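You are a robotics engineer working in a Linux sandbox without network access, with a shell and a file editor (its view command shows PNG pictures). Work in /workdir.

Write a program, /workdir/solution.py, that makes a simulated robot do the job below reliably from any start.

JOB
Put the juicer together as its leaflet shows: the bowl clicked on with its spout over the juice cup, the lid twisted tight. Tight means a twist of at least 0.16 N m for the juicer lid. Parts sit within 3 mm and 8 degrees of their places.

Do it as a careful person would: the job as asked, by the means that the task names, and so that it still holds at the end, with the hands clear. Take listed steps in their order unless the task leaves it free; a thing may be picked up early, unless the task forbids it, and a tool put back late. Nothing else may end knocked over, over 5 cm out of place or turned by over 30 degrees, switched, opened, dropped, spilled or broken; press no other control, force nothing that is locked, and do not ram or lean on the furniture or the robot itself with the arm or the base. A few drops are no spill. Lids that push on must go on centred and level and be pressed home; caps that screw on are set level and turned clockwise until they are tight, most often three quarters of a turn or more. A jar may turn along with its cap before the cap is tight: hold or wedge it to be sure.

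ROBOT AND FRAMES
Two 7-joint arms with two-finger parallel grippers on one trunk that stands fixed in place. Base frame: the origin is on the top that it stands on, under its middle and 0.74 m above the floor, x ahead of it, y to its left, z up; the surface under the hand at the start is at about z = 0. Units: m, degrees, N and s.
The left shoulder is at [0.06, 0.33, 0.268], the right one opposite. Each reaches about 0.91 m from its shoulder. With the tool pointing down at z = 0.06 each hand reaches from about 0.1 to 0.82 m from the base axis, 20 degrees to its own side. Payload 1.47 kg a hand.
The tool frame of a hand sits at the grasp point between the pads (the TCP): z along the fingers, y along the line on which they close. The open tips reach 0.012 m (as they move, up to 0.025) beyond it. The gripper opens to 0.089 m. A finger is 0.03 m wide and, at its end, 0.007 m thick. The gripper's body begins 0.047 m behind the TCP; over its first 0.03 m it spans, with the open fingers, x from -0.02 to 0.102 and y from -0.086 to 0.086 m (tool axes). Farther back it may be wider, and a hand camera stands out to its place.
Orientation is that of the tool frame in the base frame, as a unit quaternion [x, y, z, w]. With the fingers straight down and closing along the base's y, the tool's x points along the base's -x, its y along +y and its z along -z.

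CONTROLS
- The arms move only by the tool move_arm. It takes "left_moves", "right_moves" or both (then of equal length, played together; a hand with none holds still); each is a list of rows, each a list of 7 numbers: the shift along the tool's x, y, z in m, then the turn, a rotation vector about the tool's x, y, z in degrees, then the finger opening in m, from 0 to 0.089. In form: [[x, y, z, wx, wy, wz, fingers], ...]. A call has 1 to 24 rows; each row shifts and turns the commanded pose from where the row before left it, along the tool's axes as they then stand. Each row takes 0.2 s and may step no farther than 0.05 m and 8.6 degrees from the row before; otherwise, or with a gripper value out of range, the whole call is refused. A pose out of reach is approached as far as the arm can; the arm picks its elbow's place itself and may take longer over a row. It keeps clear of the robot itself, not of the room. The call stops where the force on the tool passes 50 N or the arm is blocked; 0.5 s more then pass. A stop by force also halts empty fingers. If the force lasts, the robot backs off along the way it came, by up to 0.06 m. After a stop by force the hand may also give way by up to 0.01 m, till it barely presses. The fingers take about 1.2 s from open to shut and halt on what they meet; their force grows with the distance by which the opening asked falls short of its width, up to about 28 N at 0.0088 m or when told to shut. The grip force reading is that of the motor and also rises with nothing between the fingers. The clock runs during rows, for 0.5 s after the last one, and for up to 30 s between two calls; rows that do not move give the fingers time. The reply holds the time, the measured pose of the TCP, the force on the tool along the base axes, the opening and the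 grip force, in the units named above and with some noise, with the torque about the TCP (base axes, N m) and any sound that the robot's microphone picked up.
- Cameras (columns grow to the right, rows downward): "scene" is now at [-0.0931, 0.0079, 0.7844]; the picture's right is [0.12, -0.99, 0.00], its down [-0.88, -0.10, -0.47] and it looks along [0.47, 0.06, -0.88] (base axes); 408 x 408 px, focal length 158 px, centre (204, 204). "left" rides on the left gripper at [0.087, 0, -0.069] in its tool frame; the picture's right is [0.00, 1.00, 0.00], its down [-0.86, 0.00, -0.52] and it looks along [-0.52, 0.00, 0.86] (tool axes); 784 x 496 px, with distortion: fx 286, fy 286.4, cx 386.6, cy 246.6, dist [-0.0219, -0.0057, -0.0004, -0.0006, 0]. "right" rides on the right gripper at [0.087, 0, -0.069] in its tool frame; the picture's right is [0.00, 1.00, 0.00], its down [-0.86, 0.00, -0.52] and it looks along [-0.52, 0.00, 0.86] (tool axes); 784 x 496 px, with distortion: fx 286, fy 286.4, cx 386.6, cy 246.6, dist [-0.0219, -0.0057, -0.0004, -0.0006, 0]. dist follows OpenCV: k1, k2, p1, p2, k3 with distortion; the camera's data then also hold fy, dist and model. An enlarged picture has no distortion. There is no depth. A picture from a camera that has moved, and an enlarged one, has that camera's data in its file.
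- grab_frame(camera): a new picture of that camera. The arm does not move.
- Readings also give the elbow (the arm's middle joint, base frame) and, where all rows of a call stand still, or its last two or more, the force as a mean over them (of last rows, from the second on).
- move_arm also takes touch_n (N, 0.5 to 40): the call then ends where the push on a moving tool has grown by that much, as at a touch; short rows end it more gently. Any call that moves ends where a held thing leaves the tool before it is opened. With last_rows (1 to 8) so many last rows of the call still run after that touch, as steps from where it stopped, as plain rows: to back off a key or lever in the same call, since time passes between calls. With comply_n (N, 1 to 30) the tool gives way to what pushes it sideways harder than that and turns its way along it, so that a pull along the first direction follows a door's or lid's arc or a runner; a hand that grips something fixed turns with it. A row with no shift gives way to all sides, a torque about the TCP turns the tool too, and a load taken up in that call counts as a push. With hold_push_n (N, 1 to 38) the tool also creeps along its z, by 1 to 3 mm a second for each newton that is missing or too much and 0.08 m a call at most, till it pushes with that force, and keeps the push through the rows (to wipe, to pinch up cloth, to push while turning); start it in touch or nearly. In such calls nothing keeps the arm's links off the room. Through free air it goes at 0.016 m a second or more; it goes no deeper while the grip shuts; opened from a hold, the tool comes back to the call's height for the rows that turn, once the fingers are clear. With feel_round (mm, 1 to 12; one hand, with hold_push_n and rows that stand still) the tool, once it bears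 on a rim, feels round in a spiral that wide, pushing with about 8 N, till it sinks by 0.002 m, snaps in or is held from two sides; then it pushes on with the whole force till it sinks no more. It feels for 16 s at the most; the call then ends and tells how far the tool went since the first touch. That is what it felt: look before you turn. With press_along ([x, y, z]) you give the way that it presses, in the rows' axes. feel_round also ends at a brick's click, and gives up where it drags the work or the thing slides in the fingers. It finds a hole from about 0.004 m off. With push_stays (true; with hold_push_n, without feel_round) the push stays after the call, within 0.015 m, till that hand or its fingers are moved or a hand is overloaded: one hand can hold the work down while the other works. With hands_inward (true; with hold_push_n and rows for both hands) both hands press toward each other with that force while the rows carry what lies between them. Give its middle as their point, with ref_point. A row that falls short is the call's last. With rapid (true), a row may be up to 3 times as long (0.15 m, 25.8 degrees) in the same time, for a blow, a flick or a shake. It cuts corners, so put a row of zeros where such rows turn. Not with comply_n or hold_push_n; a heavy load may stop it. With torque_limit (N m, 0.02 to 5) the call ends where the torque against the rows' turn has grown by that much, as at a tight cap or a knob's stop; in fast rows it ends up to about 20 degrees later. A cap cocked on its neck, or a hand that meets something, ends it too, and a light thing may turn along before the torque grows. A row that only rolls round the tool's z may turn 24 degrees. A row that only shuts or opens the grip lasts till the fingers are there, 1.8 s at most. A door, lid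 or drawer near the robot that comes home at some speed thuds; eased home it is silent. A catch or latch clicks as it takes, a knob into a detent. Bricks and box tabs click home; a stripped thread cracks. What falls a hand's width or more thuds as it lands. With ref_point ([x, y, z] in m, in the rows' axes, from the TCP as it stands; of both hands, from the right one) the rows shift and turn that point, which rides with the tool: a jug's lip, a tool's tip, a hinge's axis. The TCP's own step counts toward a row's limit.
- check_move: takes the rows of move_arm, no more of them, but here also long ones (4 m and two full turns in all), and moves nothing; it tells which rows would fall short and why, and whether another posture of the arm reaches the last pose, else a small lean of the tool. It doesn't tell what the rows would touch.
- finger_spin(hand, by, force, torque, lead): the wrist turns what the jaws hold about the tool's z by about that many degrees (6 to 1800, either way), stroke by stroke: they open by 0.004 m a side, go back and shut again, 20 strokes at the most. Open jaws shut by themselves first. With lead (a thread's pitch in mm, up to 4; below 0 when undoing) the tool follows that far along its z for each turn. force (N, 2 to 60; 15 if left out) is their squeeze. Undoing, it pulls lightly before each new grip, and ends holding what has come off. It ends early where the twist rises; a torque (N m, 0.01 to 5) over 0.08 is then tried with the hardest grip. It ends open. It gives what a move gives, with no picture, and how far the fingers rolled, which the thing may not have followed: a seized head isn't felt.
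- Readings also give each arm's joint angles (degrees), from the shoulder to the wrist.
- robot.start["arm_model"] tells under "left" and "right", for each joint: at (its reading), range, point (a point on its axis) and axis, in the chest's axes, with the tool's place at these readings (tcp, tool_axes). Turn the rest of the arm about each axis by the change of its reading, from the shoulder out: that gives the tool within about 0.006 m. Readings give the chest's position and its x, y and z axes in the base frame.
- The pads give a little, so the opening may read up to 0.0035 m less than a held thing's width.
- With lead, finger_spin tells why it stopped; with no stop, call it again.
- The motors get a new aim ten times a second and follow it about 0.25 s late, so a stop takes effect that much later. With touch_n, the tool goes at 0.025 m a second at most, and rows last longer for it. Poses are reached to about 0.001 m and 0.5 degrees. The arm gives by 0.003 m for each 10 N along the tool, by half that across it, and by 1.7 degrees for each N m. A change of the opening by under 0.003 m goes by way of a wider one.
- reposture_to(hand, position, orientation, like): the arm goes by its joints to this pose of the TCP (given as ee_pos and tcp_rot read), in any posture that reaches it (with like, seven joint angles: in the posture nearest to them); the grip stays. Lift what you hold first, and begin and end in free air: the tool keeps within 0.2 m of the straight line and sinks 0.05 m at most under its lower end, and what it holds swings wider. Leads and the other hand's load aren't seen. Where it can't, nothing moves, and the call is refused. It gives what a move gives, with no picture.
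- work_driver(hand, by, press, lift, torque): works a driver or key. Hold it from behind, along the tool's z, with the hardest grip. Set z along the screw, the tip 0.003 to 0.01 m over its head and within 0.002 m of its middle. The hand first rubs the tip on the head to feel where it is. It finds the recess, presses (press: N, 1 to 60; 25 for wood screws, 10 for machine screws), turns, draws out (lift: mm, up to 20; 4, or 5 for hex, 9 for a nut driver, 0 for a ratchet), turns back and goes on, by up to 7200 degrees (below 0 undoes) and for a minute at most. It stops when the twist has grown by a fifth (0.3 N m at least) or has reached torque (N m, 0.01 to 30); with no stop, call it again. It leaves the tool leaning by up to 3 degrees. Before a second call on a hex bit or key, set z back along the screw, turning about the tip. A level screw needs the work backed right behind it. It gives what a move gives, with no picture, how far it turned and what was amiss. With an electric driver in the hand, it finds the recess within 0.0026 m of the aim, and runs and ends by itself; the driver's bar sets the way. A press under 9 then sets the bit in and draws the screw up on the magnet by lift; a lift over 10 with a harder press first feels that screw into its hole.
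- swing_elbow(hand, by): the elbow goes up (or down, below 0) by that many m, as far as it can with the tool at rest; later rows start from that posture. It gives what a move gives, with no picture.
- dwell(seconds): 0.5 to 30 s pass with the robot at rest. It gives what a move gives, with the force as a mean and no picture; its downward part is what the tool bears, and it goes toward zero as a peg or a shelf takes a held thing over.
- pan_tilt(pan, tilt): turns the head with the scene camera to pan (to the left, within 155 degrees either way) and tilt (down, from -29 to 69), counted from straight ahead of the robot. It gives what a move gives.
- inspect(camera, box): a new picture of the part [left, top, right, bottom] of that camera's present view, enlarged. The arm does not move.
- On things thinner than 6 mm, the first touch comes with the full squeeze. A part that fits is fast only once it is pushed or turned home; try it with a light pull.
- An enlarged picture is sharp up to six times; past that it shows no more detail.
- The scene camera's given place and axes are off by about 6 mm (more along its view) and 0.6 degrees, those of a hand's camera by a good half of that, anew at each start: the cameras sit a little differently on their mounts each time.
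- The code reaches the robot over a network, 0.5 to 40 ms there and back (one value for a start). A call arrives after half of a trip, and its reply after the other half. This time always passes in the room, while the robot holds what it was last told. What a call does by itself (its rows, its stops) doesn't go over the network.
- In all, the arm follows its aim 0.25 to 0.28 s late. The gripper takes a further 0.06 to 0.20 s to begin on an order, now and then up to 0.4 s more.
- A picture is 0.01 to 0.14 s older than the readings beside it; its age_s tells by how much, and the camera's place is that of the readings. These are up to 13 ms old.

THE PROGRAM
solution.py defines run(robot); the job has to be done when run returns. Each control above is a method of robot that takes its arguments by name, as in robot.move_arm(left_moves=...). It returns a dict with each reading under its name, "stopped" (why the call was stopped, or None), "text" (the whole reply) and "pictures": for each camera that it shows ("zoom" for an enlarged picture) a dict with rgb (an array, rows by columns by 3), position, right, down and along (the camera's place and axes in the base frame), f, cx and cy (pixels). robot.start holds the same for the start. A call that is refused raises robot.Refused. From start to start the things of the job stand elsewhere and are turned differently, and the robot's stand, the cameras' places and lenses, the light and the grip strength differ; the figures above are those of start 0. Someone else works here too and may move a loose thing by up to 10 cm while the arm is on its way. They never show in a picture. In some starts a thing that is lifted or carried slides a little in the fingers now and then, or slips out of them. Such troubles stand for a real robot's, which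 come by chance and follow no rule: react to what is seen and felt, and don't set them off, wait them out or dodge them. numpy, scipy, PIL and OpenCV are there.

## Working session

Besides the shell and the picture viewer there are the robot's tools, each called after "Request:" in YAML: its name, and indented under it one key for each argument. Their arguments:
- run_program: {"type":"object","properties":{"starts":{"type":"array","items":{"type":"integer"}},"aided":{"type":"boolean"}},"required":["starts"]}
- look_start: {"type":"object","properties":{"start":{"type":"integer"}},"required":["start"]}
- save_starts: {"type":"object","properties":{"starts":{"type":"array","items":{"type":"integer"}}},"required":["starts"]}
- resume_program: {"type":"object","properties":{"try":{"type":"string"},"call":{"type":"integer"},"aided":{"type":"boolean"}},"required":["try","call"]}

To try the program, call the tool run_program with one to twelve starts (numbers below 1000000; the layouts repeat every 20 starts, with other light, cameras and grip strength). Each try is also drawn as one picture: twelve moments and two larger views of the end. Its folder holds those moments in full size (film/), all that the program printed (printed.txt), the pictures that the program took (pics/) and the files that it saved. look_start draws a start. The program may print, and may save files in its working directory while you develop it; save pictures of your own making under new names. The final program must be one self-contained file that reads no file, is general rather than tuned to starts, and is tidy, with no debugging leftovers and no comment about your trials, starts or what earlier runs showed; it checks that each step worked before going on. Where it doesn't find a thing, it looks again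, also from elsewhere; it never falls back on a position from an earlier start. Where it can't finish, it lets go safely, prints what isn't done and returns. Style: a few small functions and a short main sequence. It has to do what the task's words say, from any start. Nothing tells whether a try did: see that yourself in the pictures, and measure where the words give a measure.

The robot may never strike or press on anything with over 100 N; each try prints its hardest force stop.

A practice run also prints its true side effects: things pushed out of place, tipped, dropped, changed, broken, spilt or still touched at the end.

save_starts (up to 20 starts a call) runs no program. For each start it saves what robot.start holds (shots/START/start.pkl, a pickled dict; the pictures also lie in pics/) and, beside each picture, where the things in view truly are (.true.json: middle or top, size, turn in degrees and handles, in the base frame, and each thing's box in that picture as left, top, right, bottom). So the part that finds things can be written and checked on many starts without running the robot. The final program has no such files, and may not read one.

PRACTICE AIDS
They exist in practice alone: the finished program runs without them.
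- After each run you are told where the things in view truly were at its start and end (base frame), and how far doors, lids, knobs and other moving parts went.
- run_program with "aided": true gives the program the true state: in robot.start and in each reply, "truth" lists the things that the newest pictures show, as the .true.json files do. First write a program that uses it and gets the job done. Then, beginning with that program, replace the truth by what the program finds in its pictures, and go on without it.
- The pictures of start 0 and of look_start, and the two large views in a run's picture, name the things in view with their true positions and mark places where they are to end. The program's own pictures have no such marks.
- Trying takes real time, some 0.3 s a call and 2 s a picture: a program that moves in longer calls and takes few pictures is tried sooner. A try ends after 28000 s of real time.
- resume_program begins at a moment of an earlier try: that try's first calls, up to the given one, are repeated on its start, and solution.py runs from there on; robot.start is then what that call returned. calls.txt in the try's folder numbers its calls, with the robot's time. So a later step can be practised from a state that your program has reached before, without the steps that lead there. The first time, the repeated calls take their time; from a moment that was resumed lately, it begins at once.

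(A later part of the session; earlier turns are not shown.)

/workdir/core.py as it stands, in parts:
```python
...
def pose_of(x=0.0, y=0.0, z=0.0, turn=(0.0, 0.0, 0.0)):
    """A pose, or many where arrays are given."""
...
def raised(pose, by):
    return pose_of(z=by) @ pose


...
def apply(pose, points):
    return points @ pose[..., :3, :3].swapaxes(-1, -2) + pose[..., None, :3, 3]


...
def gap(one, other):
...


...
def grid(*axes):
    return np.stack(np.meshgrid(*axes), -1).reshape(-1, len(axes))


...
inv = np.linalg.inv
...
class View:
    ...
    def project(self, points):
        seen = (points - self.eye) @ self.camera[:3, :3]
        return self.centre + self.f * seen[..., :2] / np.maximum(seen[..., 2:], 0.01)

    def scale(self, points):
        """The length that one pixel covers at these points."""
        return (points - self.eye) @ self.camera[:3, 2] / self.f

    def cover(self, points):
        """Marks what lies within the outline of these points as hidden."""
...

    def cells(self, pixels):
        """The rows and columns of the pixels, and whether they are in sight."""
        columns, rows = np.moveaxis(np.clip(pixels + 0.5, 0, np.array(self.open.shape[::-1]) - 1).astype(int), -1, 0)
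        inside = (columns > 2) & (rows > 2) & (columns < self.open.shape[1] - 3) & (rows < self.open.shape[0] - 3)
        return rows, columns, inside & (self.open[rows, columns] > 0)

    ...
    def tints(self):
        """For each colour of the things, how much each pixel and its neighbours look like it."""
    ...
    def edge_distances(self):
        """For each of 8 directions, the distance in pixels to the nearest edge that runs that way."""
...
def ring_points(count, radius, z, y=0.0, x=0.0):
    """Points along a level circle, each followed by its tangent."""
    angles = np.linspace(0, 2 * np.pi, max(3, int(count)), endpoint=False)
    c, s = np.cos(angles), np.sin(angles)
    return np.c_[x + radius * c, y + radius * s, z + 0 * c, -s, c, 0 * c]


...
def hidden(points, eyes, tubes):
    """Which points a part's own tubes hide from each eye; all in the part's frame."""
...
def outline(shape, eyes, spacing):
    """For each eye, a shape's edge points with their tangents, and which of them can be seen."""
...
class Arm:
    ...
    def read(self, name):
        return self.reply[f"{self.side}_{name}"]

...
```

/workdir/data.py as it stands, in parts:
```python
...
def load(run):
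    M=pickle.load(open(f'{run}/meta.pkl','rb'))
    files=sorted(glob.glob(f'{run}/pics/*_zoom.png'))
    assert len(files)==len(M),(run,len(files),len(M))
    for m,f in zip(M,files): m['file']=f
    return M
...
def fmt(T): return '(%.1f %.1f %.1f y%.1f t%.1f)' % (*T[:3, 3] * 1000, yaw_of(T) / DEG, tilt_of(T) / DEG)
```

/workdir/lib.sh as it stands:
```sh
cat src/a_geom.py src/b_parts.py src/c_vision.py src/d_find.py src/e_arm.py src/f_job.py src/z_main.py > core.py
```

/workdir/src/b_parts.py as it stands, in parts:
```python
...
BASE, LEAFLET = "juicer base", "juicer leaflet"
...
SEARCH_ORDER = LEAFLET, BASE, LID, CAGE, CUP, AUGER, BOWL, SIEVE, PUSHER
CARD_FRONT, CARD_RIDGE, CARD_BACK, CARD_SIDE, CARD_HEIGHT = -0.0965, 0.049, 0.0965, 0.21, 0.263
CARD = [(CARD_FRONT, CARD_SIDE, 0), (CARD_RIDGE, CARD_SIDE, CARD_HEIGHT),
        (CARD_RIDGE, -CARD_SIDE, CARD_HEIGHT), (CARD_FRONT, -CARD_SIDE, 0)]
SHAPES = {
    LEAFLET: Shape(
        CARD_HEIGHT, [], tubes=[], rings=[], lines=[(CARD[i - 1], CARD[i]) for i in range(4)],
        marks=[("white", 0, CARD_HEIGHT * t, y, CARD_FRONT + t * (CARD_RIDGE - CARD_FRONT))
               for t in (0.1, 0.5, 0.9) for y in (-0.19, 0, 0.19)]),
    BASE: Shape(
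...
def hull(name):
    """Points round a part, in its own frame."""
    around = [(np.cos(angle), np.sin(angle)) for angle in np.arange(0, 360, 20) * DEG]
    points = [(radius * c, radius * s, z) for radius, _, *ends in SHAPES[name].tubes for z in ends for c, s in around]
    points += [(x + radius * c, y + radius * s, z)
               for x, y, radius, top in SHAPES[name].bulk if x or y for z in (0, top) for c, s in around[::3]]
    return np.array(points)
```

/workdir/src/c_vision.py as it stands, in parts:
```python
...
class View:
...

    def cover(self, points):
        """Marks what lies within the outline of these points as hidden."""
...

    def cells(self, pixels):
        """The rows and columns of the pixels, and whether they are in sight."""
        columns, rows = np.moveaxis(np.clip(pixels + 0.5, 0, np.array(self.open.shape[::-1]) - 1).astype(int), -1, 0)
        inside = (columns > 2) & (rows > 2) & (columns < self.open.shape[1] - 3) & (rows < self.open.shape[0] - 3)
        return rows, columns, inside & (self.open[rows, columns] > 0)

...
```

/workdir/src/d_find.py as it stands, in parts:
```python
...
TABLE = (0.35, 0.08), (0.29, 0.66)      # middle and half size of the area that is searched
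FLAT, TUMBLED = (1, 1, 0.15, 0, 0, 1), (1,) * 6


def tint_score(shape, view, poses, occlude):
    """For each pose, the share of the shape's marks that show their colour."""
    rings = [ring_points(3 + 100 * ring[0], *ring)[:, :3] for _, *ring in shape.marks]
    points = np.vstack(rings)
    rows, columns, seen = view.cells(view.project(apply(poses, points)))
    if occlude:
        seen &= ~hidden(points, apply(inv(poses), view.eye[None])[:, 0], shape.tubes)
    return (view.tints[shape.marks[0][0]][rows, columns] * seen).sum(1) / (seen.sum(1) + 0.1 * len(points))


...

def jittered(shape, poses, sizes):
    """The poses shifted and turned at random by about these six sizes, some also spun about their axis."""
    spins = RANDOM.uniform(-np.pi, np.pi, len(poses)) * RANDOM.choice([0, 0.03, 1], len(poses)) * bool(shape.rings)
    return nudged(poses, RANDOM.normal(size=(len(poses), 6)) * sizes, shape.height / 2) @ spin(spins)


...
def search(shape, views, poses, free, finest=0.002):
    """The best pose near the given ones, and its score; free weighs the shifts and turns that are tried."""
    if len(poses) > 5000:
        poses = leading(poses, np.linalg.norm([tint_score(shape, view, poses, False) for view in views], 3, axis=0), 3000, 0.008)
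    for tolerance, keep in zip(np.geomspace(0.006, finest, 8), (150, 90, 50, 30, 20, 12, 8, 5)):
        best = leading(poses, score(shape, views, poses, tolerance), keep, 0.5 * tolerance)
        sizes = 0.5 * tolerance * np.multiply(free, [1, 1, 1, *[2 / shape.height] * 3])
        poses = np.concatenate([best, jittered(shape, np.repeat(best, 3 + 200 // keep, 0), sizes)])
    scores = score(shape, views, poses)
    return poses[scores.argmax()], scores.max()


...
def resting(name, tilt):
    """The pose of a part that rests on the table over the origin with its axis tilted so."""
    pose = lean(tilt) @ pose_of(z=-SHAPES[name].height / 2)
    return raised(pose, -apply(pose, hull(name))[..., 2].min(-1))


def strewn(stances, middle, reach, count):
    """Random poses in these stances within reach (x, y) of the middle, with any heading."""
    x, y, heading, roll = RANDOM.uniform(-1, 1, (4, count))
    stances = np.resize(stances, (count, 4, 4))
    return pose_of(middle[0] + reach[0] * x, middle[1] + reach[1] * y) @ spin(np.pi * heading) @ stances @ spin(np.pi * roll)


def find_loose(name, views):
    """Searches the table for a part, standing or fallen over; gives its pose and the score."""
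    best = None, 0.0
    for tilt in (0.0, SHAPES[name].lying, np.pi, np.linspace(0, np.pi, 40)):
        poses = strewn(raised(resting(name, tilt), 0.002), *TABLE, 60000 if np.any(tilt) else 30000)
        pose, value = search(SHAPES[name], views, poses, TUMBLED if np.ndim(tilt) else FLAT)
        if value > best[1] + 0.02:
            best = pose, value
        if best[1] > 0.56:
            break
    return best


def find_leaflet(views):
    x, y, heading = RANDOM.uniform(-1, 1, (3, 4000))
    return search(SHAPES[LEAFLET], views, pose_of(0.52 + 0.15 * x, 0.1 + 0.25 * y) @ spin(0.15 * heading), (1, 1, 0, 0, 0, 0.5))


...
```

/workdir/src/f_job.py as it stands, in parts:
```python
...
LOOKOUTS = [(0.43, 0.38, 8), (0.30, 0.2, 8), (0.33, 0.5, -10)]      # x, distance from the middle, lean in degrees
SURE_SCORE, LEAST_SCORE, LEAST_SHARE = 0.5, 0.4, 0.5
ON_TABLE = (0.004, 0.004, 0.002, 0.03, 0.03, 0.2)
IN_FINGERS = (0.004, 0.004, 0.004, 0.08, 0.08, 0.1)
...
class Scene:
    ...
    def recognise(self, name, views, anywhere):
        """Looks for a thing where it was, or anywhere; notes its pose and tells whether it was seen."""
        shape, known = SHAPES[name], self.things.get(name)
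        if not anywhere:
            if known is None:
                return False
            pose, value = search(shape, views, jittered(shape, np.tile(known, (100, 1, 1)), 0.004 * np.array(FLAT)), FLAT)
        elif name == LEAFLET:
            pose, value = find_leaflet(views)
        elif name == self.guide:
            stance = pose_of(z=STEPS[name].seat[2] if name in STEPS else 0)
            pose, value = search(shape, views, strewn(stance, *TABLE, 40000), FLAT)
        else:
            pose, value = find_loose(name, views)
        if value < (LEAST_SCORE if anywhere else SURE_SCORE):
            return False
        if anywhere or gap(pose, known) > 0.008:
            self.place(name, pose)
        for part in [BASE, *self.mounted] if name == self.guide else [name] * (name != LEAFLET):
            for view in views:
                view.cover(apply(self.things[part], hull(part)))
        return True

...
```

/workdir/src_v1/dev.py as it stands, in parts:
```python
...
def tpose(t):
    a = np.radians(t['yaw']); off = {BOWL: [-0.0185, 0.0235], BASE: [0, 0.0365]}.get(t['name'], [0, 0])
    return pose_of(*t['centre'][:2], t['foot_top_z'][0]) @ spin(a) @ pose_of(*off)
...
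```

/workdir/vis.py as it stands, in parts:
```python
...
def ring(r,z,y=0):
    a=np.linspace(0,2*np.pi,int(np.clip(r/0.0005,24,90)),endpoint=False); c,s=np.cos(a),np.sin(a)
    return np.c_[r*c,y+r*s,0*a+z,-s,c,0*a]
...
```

```bash
cd /workdir && python3 - <<'E'
s=open('src/d_find.py').read()
a=s.index('def tint_score'); b=s.index('def jittered')
s=s[:a]+'''def tint_score(shape, views, poses, occlude):
    """For each pose, the share of the shape's marks that show their colour."""
    points = np.vstack([ring_points(3 + 100 * ring[0], *ring)[:, :3] for _, *ring in shape.marks])
    shown, count = 0.0, 0.15 * len(points)
    for view in views:
        rows, columns, seen = view.cells(view.project(apply(poses, points)))
        if occlude:
            seen &= ~hidden(points, apply(inv(poses), view.eye[None])[:, 0], shape.tubes)
        shown, count = shown + (view.tints[shape.marks[0][0]][rows, columns] * seen).sum(1), count + seen.sum(1)
    return shown / count


def edge_score(shape, view, poses, tolerance):
    """For each pose, the share of the shape's edges that lie near such an edge of the picture, clutter aside."""
    edges, seen = outline(shape, apply(inv(poses), view.eye[None])[:, 0], shape.height / 5)
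    points = apply(poses, edges[..., :3])
    pixels = view.project(points)
    ahead = view.project(apply(poses, edges[..., :3] + 1e-4 * edges[..., 3:])) - pixels
    runs = np.round(np.arctan2(ahead[..., 1], ahead[..., 0]) * 8 / np.pi).astype(int)
    rows, columns, inside = view.cells(pixels)
    along, across = (1 / (1 + (view.edge_distances[(runs + k) % 8, rows, columns] * view.scale(points) / tolerance) ** 2)
                     for k in (0, 4))
    seen, count = seen & inside, seen.sum(1)
    return np.maximum(0, ((along - 0.6 * across) * seen).sum(1)) / (0.75 * seen.sum(1) + 0.25 * count + 1)


def score(shape, views, poses, tolerance=0.002):
    """How well each pose explains the views: about 0.6 where a thing shows clearly."""
    edges = np.linalg.norm([edge_score(shape, view, poses, tolerance) for view in views], 3, axis=0)
    return edges * (0.1 + tint_score(shape, views, poses, True))


'''+s[b:]
s=s.replace("np.linalg.norm([tint_score(shape, view, poses, False) for view in views], 3, axis=0)","tint_score(shape, views, poses, False)")
a=s.index('def find_loose'); b=s.index('def find_leaflet')
s=s[:a]+'''def find_loose(name, views, area):
    """Searches an area of the table for a part, standing or fallen over; gives its pose and the score."""
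    best = None, 0.0
    for tilt in (0.0, SHAPES[name].lying, np.pi, np.linspace(0, np.pi, 40)):
        poses = strewn(raised(resting(name, tilt), 0.002), *area, 50000 if np.any(tilt) else 30000)
        pose, value = search(SHAPES[name], views, poses, TUMBLED if np.ndim(tilt) else FLAT)
        if value > best[1] + 0.03 or best[0] is None:
            best = pose, value
        if best[1] > SURE_SCORE:
            break
    return best


'''+s[b:]
s=s.replace("FLAT, TUMBLED =","SURE_SCORE, LEAST_SCORE, LEAST_SHARE = 0.48, 0.33, 0.5\nFLAT, TUMBLED =")
open('src/d_find.py','w').write(s)
s=open('src/f_job.py').read()
s=s.replace("SURE_SCORE, LEAST_SCORE, LEAST_SHARE = 0.5, 0.4, 0.5\n","").replace("find_loose(name, views)","find_loose(name, views, TABLE)")
s=s.replace("else [name] * (name != LEAFLET):","else [name]:")
open('src/f_job.py','w').write(s)
s=open('src/b_parts.py').read()
s=s.replace('''    """Points round a part, in its own frame."""
''','''    """Points round a thing, in its own frame."""
    if name == LEAFLET:
        return np.array([*CARD, (CARD_BACK, CARD_SIDE, 0), (CARD_BACK, -CARD_SIDE, 0)])
''')
open('src/b_parts.py','w').write(s)
E
bash lib.sh
cat > t10.py <<'E'
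from t3 import *
import time,sys
def tp(T): return ' '.join('%.2f/%.2f'%(edge_score(SHAPES[n],v,T[None],.002)[0],tint_score(SHAPES[n],[v],T[None],True)[0]) for v in V)
BOX=grid(*[[-.06,.06]]*3)
for run in sys.argv[2:]:
  txt=run[-7:]
  for n in [k for k in SEARCH_ORDER[1:] if sys.argv[1] in k or sys.argv[1]=='all']:
    M=load(run); V=[view(m) for m in M[:3]]; TR=M[2]['truth']
    for v in V: v.cover(apply(pose_of(*TR[LEAFLET]['centre'][:2]),hull(LEAFLET)))
    for s in(1,-1): V[0].cover(np.vstack([BOX+[.06,.33*s,z] for z in(0.06,.55)]))
    for o in SEARCH_ORDER[1:]:
        if o!=n:
          for v in V: v.cover(apply(tpose(TR[o]),hull(o)))
    T=tpose(TR[n])
    p,s=search(SHAPES[n],V,strewn(raised(resting(n,0),.002),*TABLE,30000),FLAT); txt+=' %s %.2f %.0f%s'%(n[-4:],s,gap(p,T)*1000,'!!!'*int(gap(p,T)>.02))
    for v in V: v.cover(apply(T,hull(n)*[1.15,1.15,1]))
    if n!=BASE: p,s=find_loose(n,V,TABLE); txt+=' f%.2f%s|'%(s,fmt(p)+tp(p) if s>.33 else '')
  print(txt)
E
python3 t10.py all runs/015_start{3,7,8} runs/012*
```

```text
_start3 base 0.79 5  lid 0.81 6 f0.40(559.2 737.9 54.6 y-66.4 t95.3)0.06/0.33 0.59/0.56 0.00/0.00| cage 0.71 1 f0.15|  cup 0.77 5 f0.66(294.5 105.1 28.7 y-19.0 t90.0)0.02/0.31 0.83/0.62 0.13/0.36| uger 0.59 1 f0.31| bowl 0.62 3 f0.52(536.1 -545.3 92.5 y113.7 t90.0)0.00/0.00 0.00/0.00 0.66/0.68| ieve 0.73 3 f0.51(549.9 -550.3 40.5 y156.8 t90.9)0.00/0.00 0.00/0.00 0.73/0.60| sher 0.83 8 f0.46(594.0 -473.2 20.7 y148.9 t85.0)0.12/0.44 0.00/0.00 0.52/0.77|
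_start7 base 0.67 4  lid 0.61 7 f0.28| cage 0.59 5 f0.28|  cup 0.68 4 f0.49(171.9 140.2 29.3 y-72.5 t90.0)0.71/0.59 0.00/0.00 0.00/0.00| uger 0.66 3 f0.33| bowl 0.66 3 f0.49(597.5 -366.1 91.3 y-150.2 t90.0)0.00/0.65 0.00/0.00 0.56/0.68| ieve 0.67 4 f0.56(578.9 704.1 56.9 y44.4 t91.1)0.00/0.30 0.73/0.71 0.00/0.00| sher 0.55 8 f0.52(515.4 -314.4 29.6 y137.0 t79.7)0.01/0.36 0.00/0.00 0.66/0.69|
_start8 base 0.70 6  lid 0.79 7 f0.38(509.2 660.7 54.5 y115.0 t100.3)0.00/0.00 0.47/0.70 0.00/0.00| cage 0.69 8 f0.21|  cup 0.69 6 f0.62(305.4 91.0 28.4 y71.5 t90.0)0.00/0.00 0.81/0.62 0.17/0.25| uger 0.66 4 f0.33(318.5 722.4 80.8 y-83.2 t165.2)0.00/0.00 0.44/0.66 0.00/0.00| bowl 0.65 4 f0.52(542.3 -600.0 90.8 y129.1 t90.0)0.00/0.00 0.00/0.00 0.66/0.69| ieve 0.62 6 f0.55(545.1 -579.7 54.3 y99.3 t91.2)0.00/0.00 0.00/0.00 0.72/0.66| sher 0.68 9 f0.44(537.7 -558.2 21.9 y-144.3 t85.0)0.00/0.00 0.00/0.00 0.52/0.76|
_start1 base 0.80 10  lid 0.70 6 f0.29| cage 0.61 6 f0.14|  cup 0.66 8 f0.51(243.4 194.3 30.1 y85.0 t90.0)0.09/0.26 0.73/0.62 0.00/0.00| uger 0.69 10 f0.32| bowl 0.49 9 f0.55(432.1 -263.1 105.5 y-72.8 t93.4)0.06/0.71 0.00/0.00 0.68/0.56| ieve 0.60 5 f0.56(583.9 732.6 38.3 y-79.5 t84.3)0.10/0.55 0.66/0.68 0.00/0.00| sher 0.51 11 f0.46(517.0 745.7 22.2 y-11.3 t85.0)0.12/0.25 0.57/0.73 0.00/0.00|
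```

```bash
cd /workdir && python3 - <<'E'
s=open('src/d_find.py').read()
a=s.index('def tint_score'); b=s.index('def edge_score')
s=s[:a]+'''def tint_score(shape, views, poses, occlude):
    """For each pose, the share of the shape's marks that show their colour, less where it shows all round too."""
    points = np.vstack([ring_points(3 + 100 * ring[0], *ring)[:, :3] for _, *ring in shape.marks])
    middles = apply(poses, np.array([[0, 0, shape.height / 2]]))
    halo = ring_points(10, np.hypot(shape.height / 2, abs(points[:, :2]).max()) + 0.012, 0)[:, :3]
    shown, count = 0.0, 0.3 * len(points)
    for view in views:
        tint = view.tints[shape.marks[0][0]]
        rows, columns, seen = view.cells(view.project(middles + halo @ view.camera[:3, :3].T))
        around = (tint[rows, columns] * seen).mean(1, keepdims=True)
        rows, columns, seen = view.cells(view.project(apply(poses, points)))
        if occlude:
            seen &= ~hidden(points, apply(inv(poses), view.eye[None])[:, 0], shape.tubes)
        shown, count = shown + (tint[rows, columns] * (1 - around) * seen).sum(1), count + seen.sum(1)
    return 1.2 * shown / count


'''+s[b:]
s=s.replace("(0.75 * seen.sum(1) + 0.25 * count + 1)","(0.55 * seen.sum(1) + 0.45 * count + 1)")
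open('src/d_find.py','w').write(s)
s=open('src/c_vision.py').read()
a=s.index('    def cover'); b=s.index('    def cells')
s=s[:a]+'''    def cover(self, points, margin=0.0):
        """Marks what lies within the outline of these points as hidden."""
        border = cv2.convexHull(np.clip(self.project(points), -1e4, 1e4).astype("i4"))
        cv2.fillConvexPoly(self.open, border, 0)
        cv2.polylines(self.open, [border], True, 0, 1 + int(2 * margin / max(1e-4, self.scale(points).mean())))

'''+s[b:]
open('src/c_vision.py','w').write(s)
s=open('t10.py').read()
s=s.replace("hull(o)))","hull(o)),.005)").replace("hull(n)*[1.15,1.15,1]))","hull(n)),.012)").replace("hull(LEAFLET)))","hull(LEAFLET)),.005)")
open('t10.py','w').write(s)
E
bash lib.sh; python3 t10.py all runs/015_start{3,7,8} runs/012*
```

```text
_start3 base 0.82 5  lid 0.75 5 f0.27| cage 0.74 4 f0.09|  cup 0.81 4 f0.39(442.5 402.3 29.6 y-48.1 t74.8)0.07/0.00 0.69/0.46 0.00/0.00| uger 0.60 4 f0.27| bowl 0.70 3 f0.36(609.0 -482.2 91.2 y-153.4 t90.0)0.04/0.54 0.00/0.00 0.68/0.13| ieve 0.60 3 f0.26| sher 0.87 7 f0.32|
_start7 base 0.65 8  lid 0.63 5 f0.18| cage 0.51 5 f0.18|  cup 0.58 4 f0.30| uger 0.62 3 f0.33| bowl 0.72 4 f0.39(494.8 -562.3 91.7 y122.0 t90.0)0.00/0.00 0.00/0.00 0.55/0.61| ieve 0.66 3 f0.37(578.6 644.9 35.5 y49.6 t88.9)0.08/0.35 0.69/0.33 0.00/0.00| sher 0.54 8 f0.33(273.4 714.2 74.4 y137.0 t162.9)0.00/0.00 0.48/0.60 0.00/0.00|
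_start8 base 0.76 9  lid 0.79 7 f0.34(503.7 650.3 57.2 y-5.5 t101.2)0.00/0.00 0.44/0.67 0.00/0.00| cage 0.70 8 f0.18|  cup 0.70 6 f0.31| uger 0.69 4 f0.34(251.7 637.8 74.4 y-167.4 t151.4)0.00/0.00 0.52/0.55 0.00/0.00| bowl 0.64 4 f0.40(612.3 -572.5 91.9 y154.0 t90.0)0.00/0.00 0.00/0.00 0.66/0.51| ieve 0.64 7 f0.30| sher 0.54 7 f0.33|
_start1 base 0.83 9  lid 0.64 5 f0.24| cage 0.58 7 f0.14|  cup 0.61 8 f0.30| uger 0.75 11 f0.16| bowl 0.50 18 f0.41(452.2 728.4 115.2 y6.5 t112.6)0.10/0.53 0.55/0.44 0.00/0.00| ieve 0.48 6 f0.35(584.5 720.0 45.6 y-150.4 t84.0)0.00/0.38 0.64/0.31 0.00/0.00| sher 0.45 11 f0.38(419.2 594.4 16.7 y-0.1 t66.6)0.04/0.00 0.57/0.58 0.00/0.00|
```

```bash
cd /workdir && ls && wc -l src/* && cat lib.sh && cat src/a_geom.py src/b_parts.py
```

```text
body.py
build_aided.sh
cal.pkl
core.py
data.py
dump.py
ev.sh
fake.py
lib.sh
lib0.py
mont.py
pics
pp.sh
rect.py
runs
rz.py
shots
sift.pkl
sift.py
solution.py
src
src_v1
start0
t1.py
t10.py
t2.py
t3.py
t4.py
t5.py
t6.py
t7.py
t8.py
t9.py
v
vis.py
x1.py
  104 src/a_geom.py
   53 src/aided.py
  149 src/b_parts.py
  177 src/c_vision.py
  133 src/d_find.py
   47 src/dev.py
  232 src/e_arm.py
  402 src/f_job.py
   19 src/z_main.py
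 1316 total
cat src/a_geom.py src/b_parts.py src/c_vision.py src/d_find.py src/e_arm.py src/f_job.py src/z_main.py > core.py
"""Puts the juicer together in the leaflet's order, guided by the hand cameras and by touch.

Lengths are in m and angles in radians. A pose is a 4 x 4 matrix in the robot's base frame.
A part's frame lies in the middle of its foot, with z up its axis.
"""
from contextlib import suppress
from dataclasses import dataclass, replace
from functools import cached_property

import cv2
import numpy as np
from scipy.ndimage import maximum_filter1d
from scipy.spatial.transform import Rotation, Slerp

DEG = np.pi / 180


class Mishap(Exception):
    """Something went wrong that another attempt can make good."""


class Trouble(Exception):
    """The job cannot be finished."""


# ---------------------------------------------------------------- poses

def pose_of(x=0.0, y=0.0, z=0.0, turn=(0.0, 0.0, 0.0)):
    """A pose, or many where arrays are given."""
    turn = Rotation.from_rotvec(np.array(turn, float)).as_matrix()
    pose = np.zeros(np.broadcast(x, y, z, turn[..., 0, 0]).shape + (4, 4))
    pose[..., :3, :3] = turn
    pose[..., 0, 3], pose[..., 1, 3], pose[..., 2, 3], pose[..., 3, 3] = x, y, z, 1
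    return pose


def spin(angle):
    return pose_of(turn=np.multiply.outer(angle, [0, 0, 1]))


def lean(angle):
    return pose_of(turn=np.multiply.outer(angle, [0, 1, 0]))


def raised(pose, by):
    return pose_of(z=by) @ pose


def backed(pose, by):
    """A tool pose drawn back along the fingers."""
    return pose @ pose_of(z=-by)


def apply(pose, points):
    return points @ pose[..., :3, :3].swapaxes(-1, -2) + pose[..., None, :3, 3]


def turn_of(pose):
    return Rotation.from_matrix(pose[:3, :3]).as_rotvec()


def yaw_of(pose):
    return np.arctan2(pose[..., 1, 0] - pose[..., 0, 1], pose[..., 0, 0] + pose[..., 1, 1])


def upright(pose):
    """The same place and heading, standing straight on the table."""
    return pose_of(*pose[:2, 3]) @ spin(yaw_of(pose))


def tilt_of(pose):
    return np.arccos(np.clip(pose[..., 2, 2], -1, 1))


def gap(one, other):
    return np.linalg.norm(one[..., :3, 3] - other[..., :3, 3], axis=-1)


def unit(vectors):
    return vectors / (np.linalg.norm(vectors, axis=-1, keepdims=True) + 1e-12)


def ramp(values, low, high):
    return np.clip((values - low) / (high - low), 0, 1)


def wrap(angle):
    return (angle + np.pi) % (2 * np.pi) - np.pi


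def grid(*axes):
    return np.stack(np.meshgrid(*axes), -1).reshape(-1, len(axes))


def span(reach, step):
    return np.arange(-reach, reach + 1e-9, step)


inv = np.linalg.inv
DOWN = lean(np.pi)
TURNS = spin(np.arange(0, 360, 10) * DEG)
RANDOM = np.random.default_rng(0)


# ---------------------------------------------------------------- the things

@dataclass
class Shape:
    """What a thing looks like, in its own frame."""
    height: float
    bulk: list          # cylinders (x, y, radius, top) to keep clear of
    tubes: list         # opaque tubes round the axis (outer radius, inner radius, bottom, top)
    rings: list         # level circles (radius, z[, y])
    rods: list = ()     # round walls (from, to, radius, radius), seen as two straight edges
    lines: list = ()    # straight edges (from, to)
    marks: list = ()    # circles (colour, radius, z[, y[, x]]) that show the thing's colours
    lying: float = 0.0  # the tilt of its axis where it lies on its side


@dataclass
class Site:
    """A place where the fingers can close on a part."""
    z: float            # how far up the part the finger tips lie
    width: float
    leans: tuple        # angles between the fingers and the part's axis, in degrees; 0 is from its top
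    wall: float = 0.0   # radius of the wall that is pinched; 0 for a grip across the middle

    @property
    def opening(self):
        return self.width + 0.025


@dataclass
class Step:
    """Where a part goes, in the frame of the juicer's base, and how it is held."""
    seat: tuple         # the place of its foot in the end
    entry: float        # height of its foot below which it can touch the juicer
    rest: float         # height of its foot where the hand can go no lower
    sites: list         # it is put in by the first; the others serve to stand it up


BASE, LEAFLET = "juicer base", "juicer leaflet"
CUP, BOWL, CAGE, SIEVE = "juice cup", "juicing bowl", "wiper cage", "juicer sieve"
AUGER, LID, PUSHER = "auger", "juicer lid", "pusher"

SEARCH_ORDER = LEAFLET, BASE, LID, CAGE, CUP, AUGER, BOWL, SIEVE, PUSHER

CARD_FRONT, CARD_RIDGE, CARD_BACK, CARD_SIDE, CARD_HEIGHT = -0.0965, 0.049, 0.0965, 0.21, 0.263
CARD = [(CARD_FRONT, CARD_SIDE, 0), (CARD_RIDGE, CARD_SIDE, CARD_HEIGHT),
        (CARD_RIDGE, -CARD_SIDE, CARD_HEIGHT), (CARD_FRONT, -CARD_SIDE, 0)]

SHAPES = {
    LEAFLET: Shape(
        CARD_HEIGHT, [], tubes=[], rings=[], lines=[(CARD[i - 1], CARD[i]) for i in range(4)],
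        marks=[("white", 0, CARD_HEIGHT * t, y, CARD_FRONT + t * (CARD_RIDGE - CARD_FRONT))
               for t in (0.1, 0.5, 0.9) for y in (-0.19, 0, 0.19)]),
    BASE: Shape(
        0.131, [(0, 0, 0.063, 0.106), (0, 0, 0.007, 0.131), (0, -0.1, 0.045, 0.013)],
        tubes=[(0.063, 0, 0, 0.016), (0.061, 0, 0, 0.06), (0.0585, 0, 0, 0.09), (0.0566, 0, 0, 0.104)],
        rings=[(0.0546, 0.1052), (0.0566, 0.1052), (0.0046, 0.131), (0.063, 0.0155), (0.030, 0.013, -0.1)],
        lines=[((0.036, -0.06, 0.009), (0.036, -0.136, 0.009)), ((-0.036, -0.06, 0.009), (-0.036, -0.136, 0.009)),
               ((-0.036, -0.136, 0.009), (0.036, -0.136, 0.009))],
        marks=[("green", 0.045, 0.105), ("green", 0.063, 0.03), ("green", 0.028, 0.013, -0.1), ("green", 0.015, 0.01, -0.1)]),
    CUP: Shape(
        0.066, [(0, 0, 0.027, 0.066)],
        tubes=[(0.027, 0, 0, 0.065)],
        rings=[(0.027, 0.066), (0.024, 0.066), (0.027, 0.001)],
        rods=[((0, 0, 0), (0, 0, 0.066), 0.027, 0.027)],
        marks=[("yellow", 0.027, 0.02), ("yellow", 0.027, 0.045), ("yellow", 0.02, 0.066), ("yellow", 0.02, 0)],
        lying=90 * DEG),
    BOWL: Shape(
        0.085, [(0, 0, 0.053, 0.085), (0.062, 0, 0.011, 0.075), (0.079, 0, 0.011, 0.075),
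                (0, -0.065, 0.014, 0.035), (0, -0.088, 0.012, 0.03)],
        tubes=[(0.052, 0.049, 0, 0.085), (0.052, 0.007, 0, 0.003)],
        rings=[(0.052, 0.085), (0.049, 0.085), (0.052, 0.0), (0.049, 0.004), (0.007, 0.003)],
        rods=[((0, 0, 0), (0, 0, 0.085), 0.052, 0.052), ((0, -0.062, 0.019), (0, -0.086, 0.017), 0.009, 0.009),
              ((0.082, 0, 0.025), (0.082, 0, 0.055), 0.0065, 0.0065), ((0.06, 0, 0.063), (0.076, 0, 0.061), 0.0065, 0.0065)],
        marks=[("dark", 0.03, 0.004), ("dark", 0.003, 0.019, -0.07), ("dark", 0.003, 0.015, -0.086),
               ("dark", 0.002, 0.062, 0, 0.068), ("dark", 0.002, 0.04, 0, 0.082)],
        lying=90 * DEG),
    CAGE: Shape(
        0.076, [(0, 0, 0.048, 0.076)],
        tubes=[(0.048, 0.0445, 0.065, 0.076), (0.048, 0.0445, 0, 0.008)],
        rings=[(radius, z) for radius in (0.048, 0.0445) for z in (0.001, 0.008, 0.065, 0.076)],
        marks=[("orange", radius, z) for radius in (0.048, 0.0445) for z in (0.004, 0.07)],
        lying=90 * DEG),
    SIEVE: Shape(
        0.078, [(0, 0, 0.0435, 0.078)],
        tubes=[(0.0435, 0.04, 0.069, 0.078), (0.030, 0.026, 0, 0.006), (0.035, 0.031, 0.035, 0.045)],
        rings=[(0.0435, 0.078), (0.040, 0.078), (0.0435, 0.069), (0.040, 0.069), (0.030, 0.0), (0.026, 0.0)],
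        rods=[((0, 0, 0.006), (0, 0, 0.069), 0.029, 0.0415)],
        marks=[("dark", 0.0435, 0.073), ("dark", 0.04, 0.073), ("dark", 0.030, 0.003), ("dark", 0.026, 0.003)],
        lying=79 * DEG),
    AUGER: Shape(
        0.078, [(0, 0, 0.027, 0.065), (0, 0, 0.009, 0.078)],
        tubes=[(0.020, 0, 0, 0.064), (0.027, 0, 0.052, 0.057), (0.009, 0, 0, 0.077)],
        rings=[(0.009, 0.078), (0.020, 0.0645), (0.027, 0.0574), (0.0204, 0.0)],
        rods=[((0, 0, 0.064), (0, 0, 0.078), 0.009, 0.009), ((0, 0, 0), (0, 0, 0.056), 0.0215, 0.0265)],
        marks=[("brown", 0.023, 0.061), ("brown", 0.024, 0.035), ("brown", 0.022, 0.015), ("brown", 0.015, 0)],
        lying=84 * DEG),
    LID: Shape(
        0.074, [(0, 0, 0.056, 0.016), (0, 0, 0.023, 0.074)],
        tubes=[(0.056, 0, 0, 0.0135), (0.023, 0, 0, 0.073)],
        rings=[(0.023, 0.074), (0.020, 0.0735), (0.056, 0.0145), (0.056, 0.0)],
        rods=[((0, 0, 0.016), (0, 0, 0.074), 0.023, 0.023)],
        marks=[("green", 0.05, 0.015), ("green", 0.035, 0.015), ("green", 0.023, 0.06), ("green", 0.048, 0)],
        lying=119 * DEG),
    PUSHER: Shape(
        0.076, [(0, 0, 0.0245, 0.076)],
        tubes=[(0.019, 0, 0.002, 0.06), (0.0245, 0, 0.0605, 0.073)],
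        rings=[(0.0245, 0.073), (0.0215, 0.076), (0.0245, 0.0605), (0.019, 0.002)],
        rods=[((0, 0, 0), (0, 0, 0.06), 0.019, 0.019), ((0, 0, 0.06), (0, 0, 0.073), 0.0245, 0.0245)],
        marks=[("dark", 0.018, 0.076), ("dark", 0.019, 0.04), ("dark", 0.019, 0.015), ("dark", 0.013, 0)],
        lying=85 * DEG),
}

STRAIGHT, SLANTED, FROM_FOOT = (0, 10), (30, 40, 50, 60, 75, 90), (110, 125, 135, 150)
RIM, FOOT_RIM = (35, 45, 55), (125, 135, 145)

STEPS = {
    CUP: Step((0, -0.1, 0.009), 0.013, 0.009, [Site(0.044, 0.053, STRAIGHT), Site(0.035, 0.053, SLANTED + FROM_FOOT)]),
    BOWL: Step((0, 0, 0.100), 0.131, 0.100, [Site(0.060, 0.0055, STRAIGHT, 0.0505), Site(0.063, 0.007, RIM, 0.0505)]),
    CAGE: Step((0, 0, 0.104), 0.185, 0.123, [Site(0.062, 0.006, STRAIGHT, 0.046), Site(0.059, 0.006, RIM, 0.046),
                                             Site(0.016, 0.006, FOOT_RIM, 0.046)]),
    SIEVE: Step((0, 0, 0.104), 0.185, 0.120, [Site(0.065, 0.006, STRAIGHT, 0.0415), Site(0.062, 0.006, RIM, 0.0415),
                                              Site(0.013, 0.007, FOOT_RIM, 0.028)]),
    AUGER: Step((0, 0, 0.104), 0.185, 0.104, [Site(0.067, 0.0175, STRAIGHT), Site(0.05, 0.052, SLANTED),
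                                              Site(0.02, 0.047, FROM_FOOT)]),
    LID: Step((0, 0, 0.173), 0.185, 0.177, [Site(0.039, 0.046, STRAIGHT), Site(0.052, 0.046, SLANTED),
                                            Site(0.010, 0.005, FOOT_RIM, 0.0545)]),
    PUSHER: Step((0, 0, 0.187), 0.247, 0.187, [Site(0.062, 0.048, STRAIGHT), Site(0.066, 0.048, SLANTED),
                                               Site(0.018, 0.038, FROM_FOOT)]),
}


def crown(name):
    """What shows of a part once it is in the juicer."""
    shape = SHAPES[name]
    if name not in (CAGE, SIEVE, AUGER, PUSHER):
        return shape
    return replace(shape, rods=(), rings=[ring for ring in shape.rings if ring[1] > 0.055],
                   marks=[mark for mark in shape.marks if mark[2] > 0.055])


def hull(name):
    """Points round a thing, in its own frame."""
    if name == LEAFLET:
        return np.array([*CARD, (CARD_BACK, CARD_SIDE, 0), (CARD_BACK, -CARD_SIDE, 0)])
    around = [(np.cos(angle), np.sin(angle)) for angle in np.arange(0, 360, 20) * DEG]
    points = [(radius * c, radius * s, z) for radius, _, *ends in SHAPES[name].tubes for z in ends for c, s in around]
    points += [(x + radius * c, y + radius * s, z)
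               for x, y, radius, top in SHAPES[name].bulk if x or y for z in (0, top) for c, s in around[::3]]
    return np.array(points)
```

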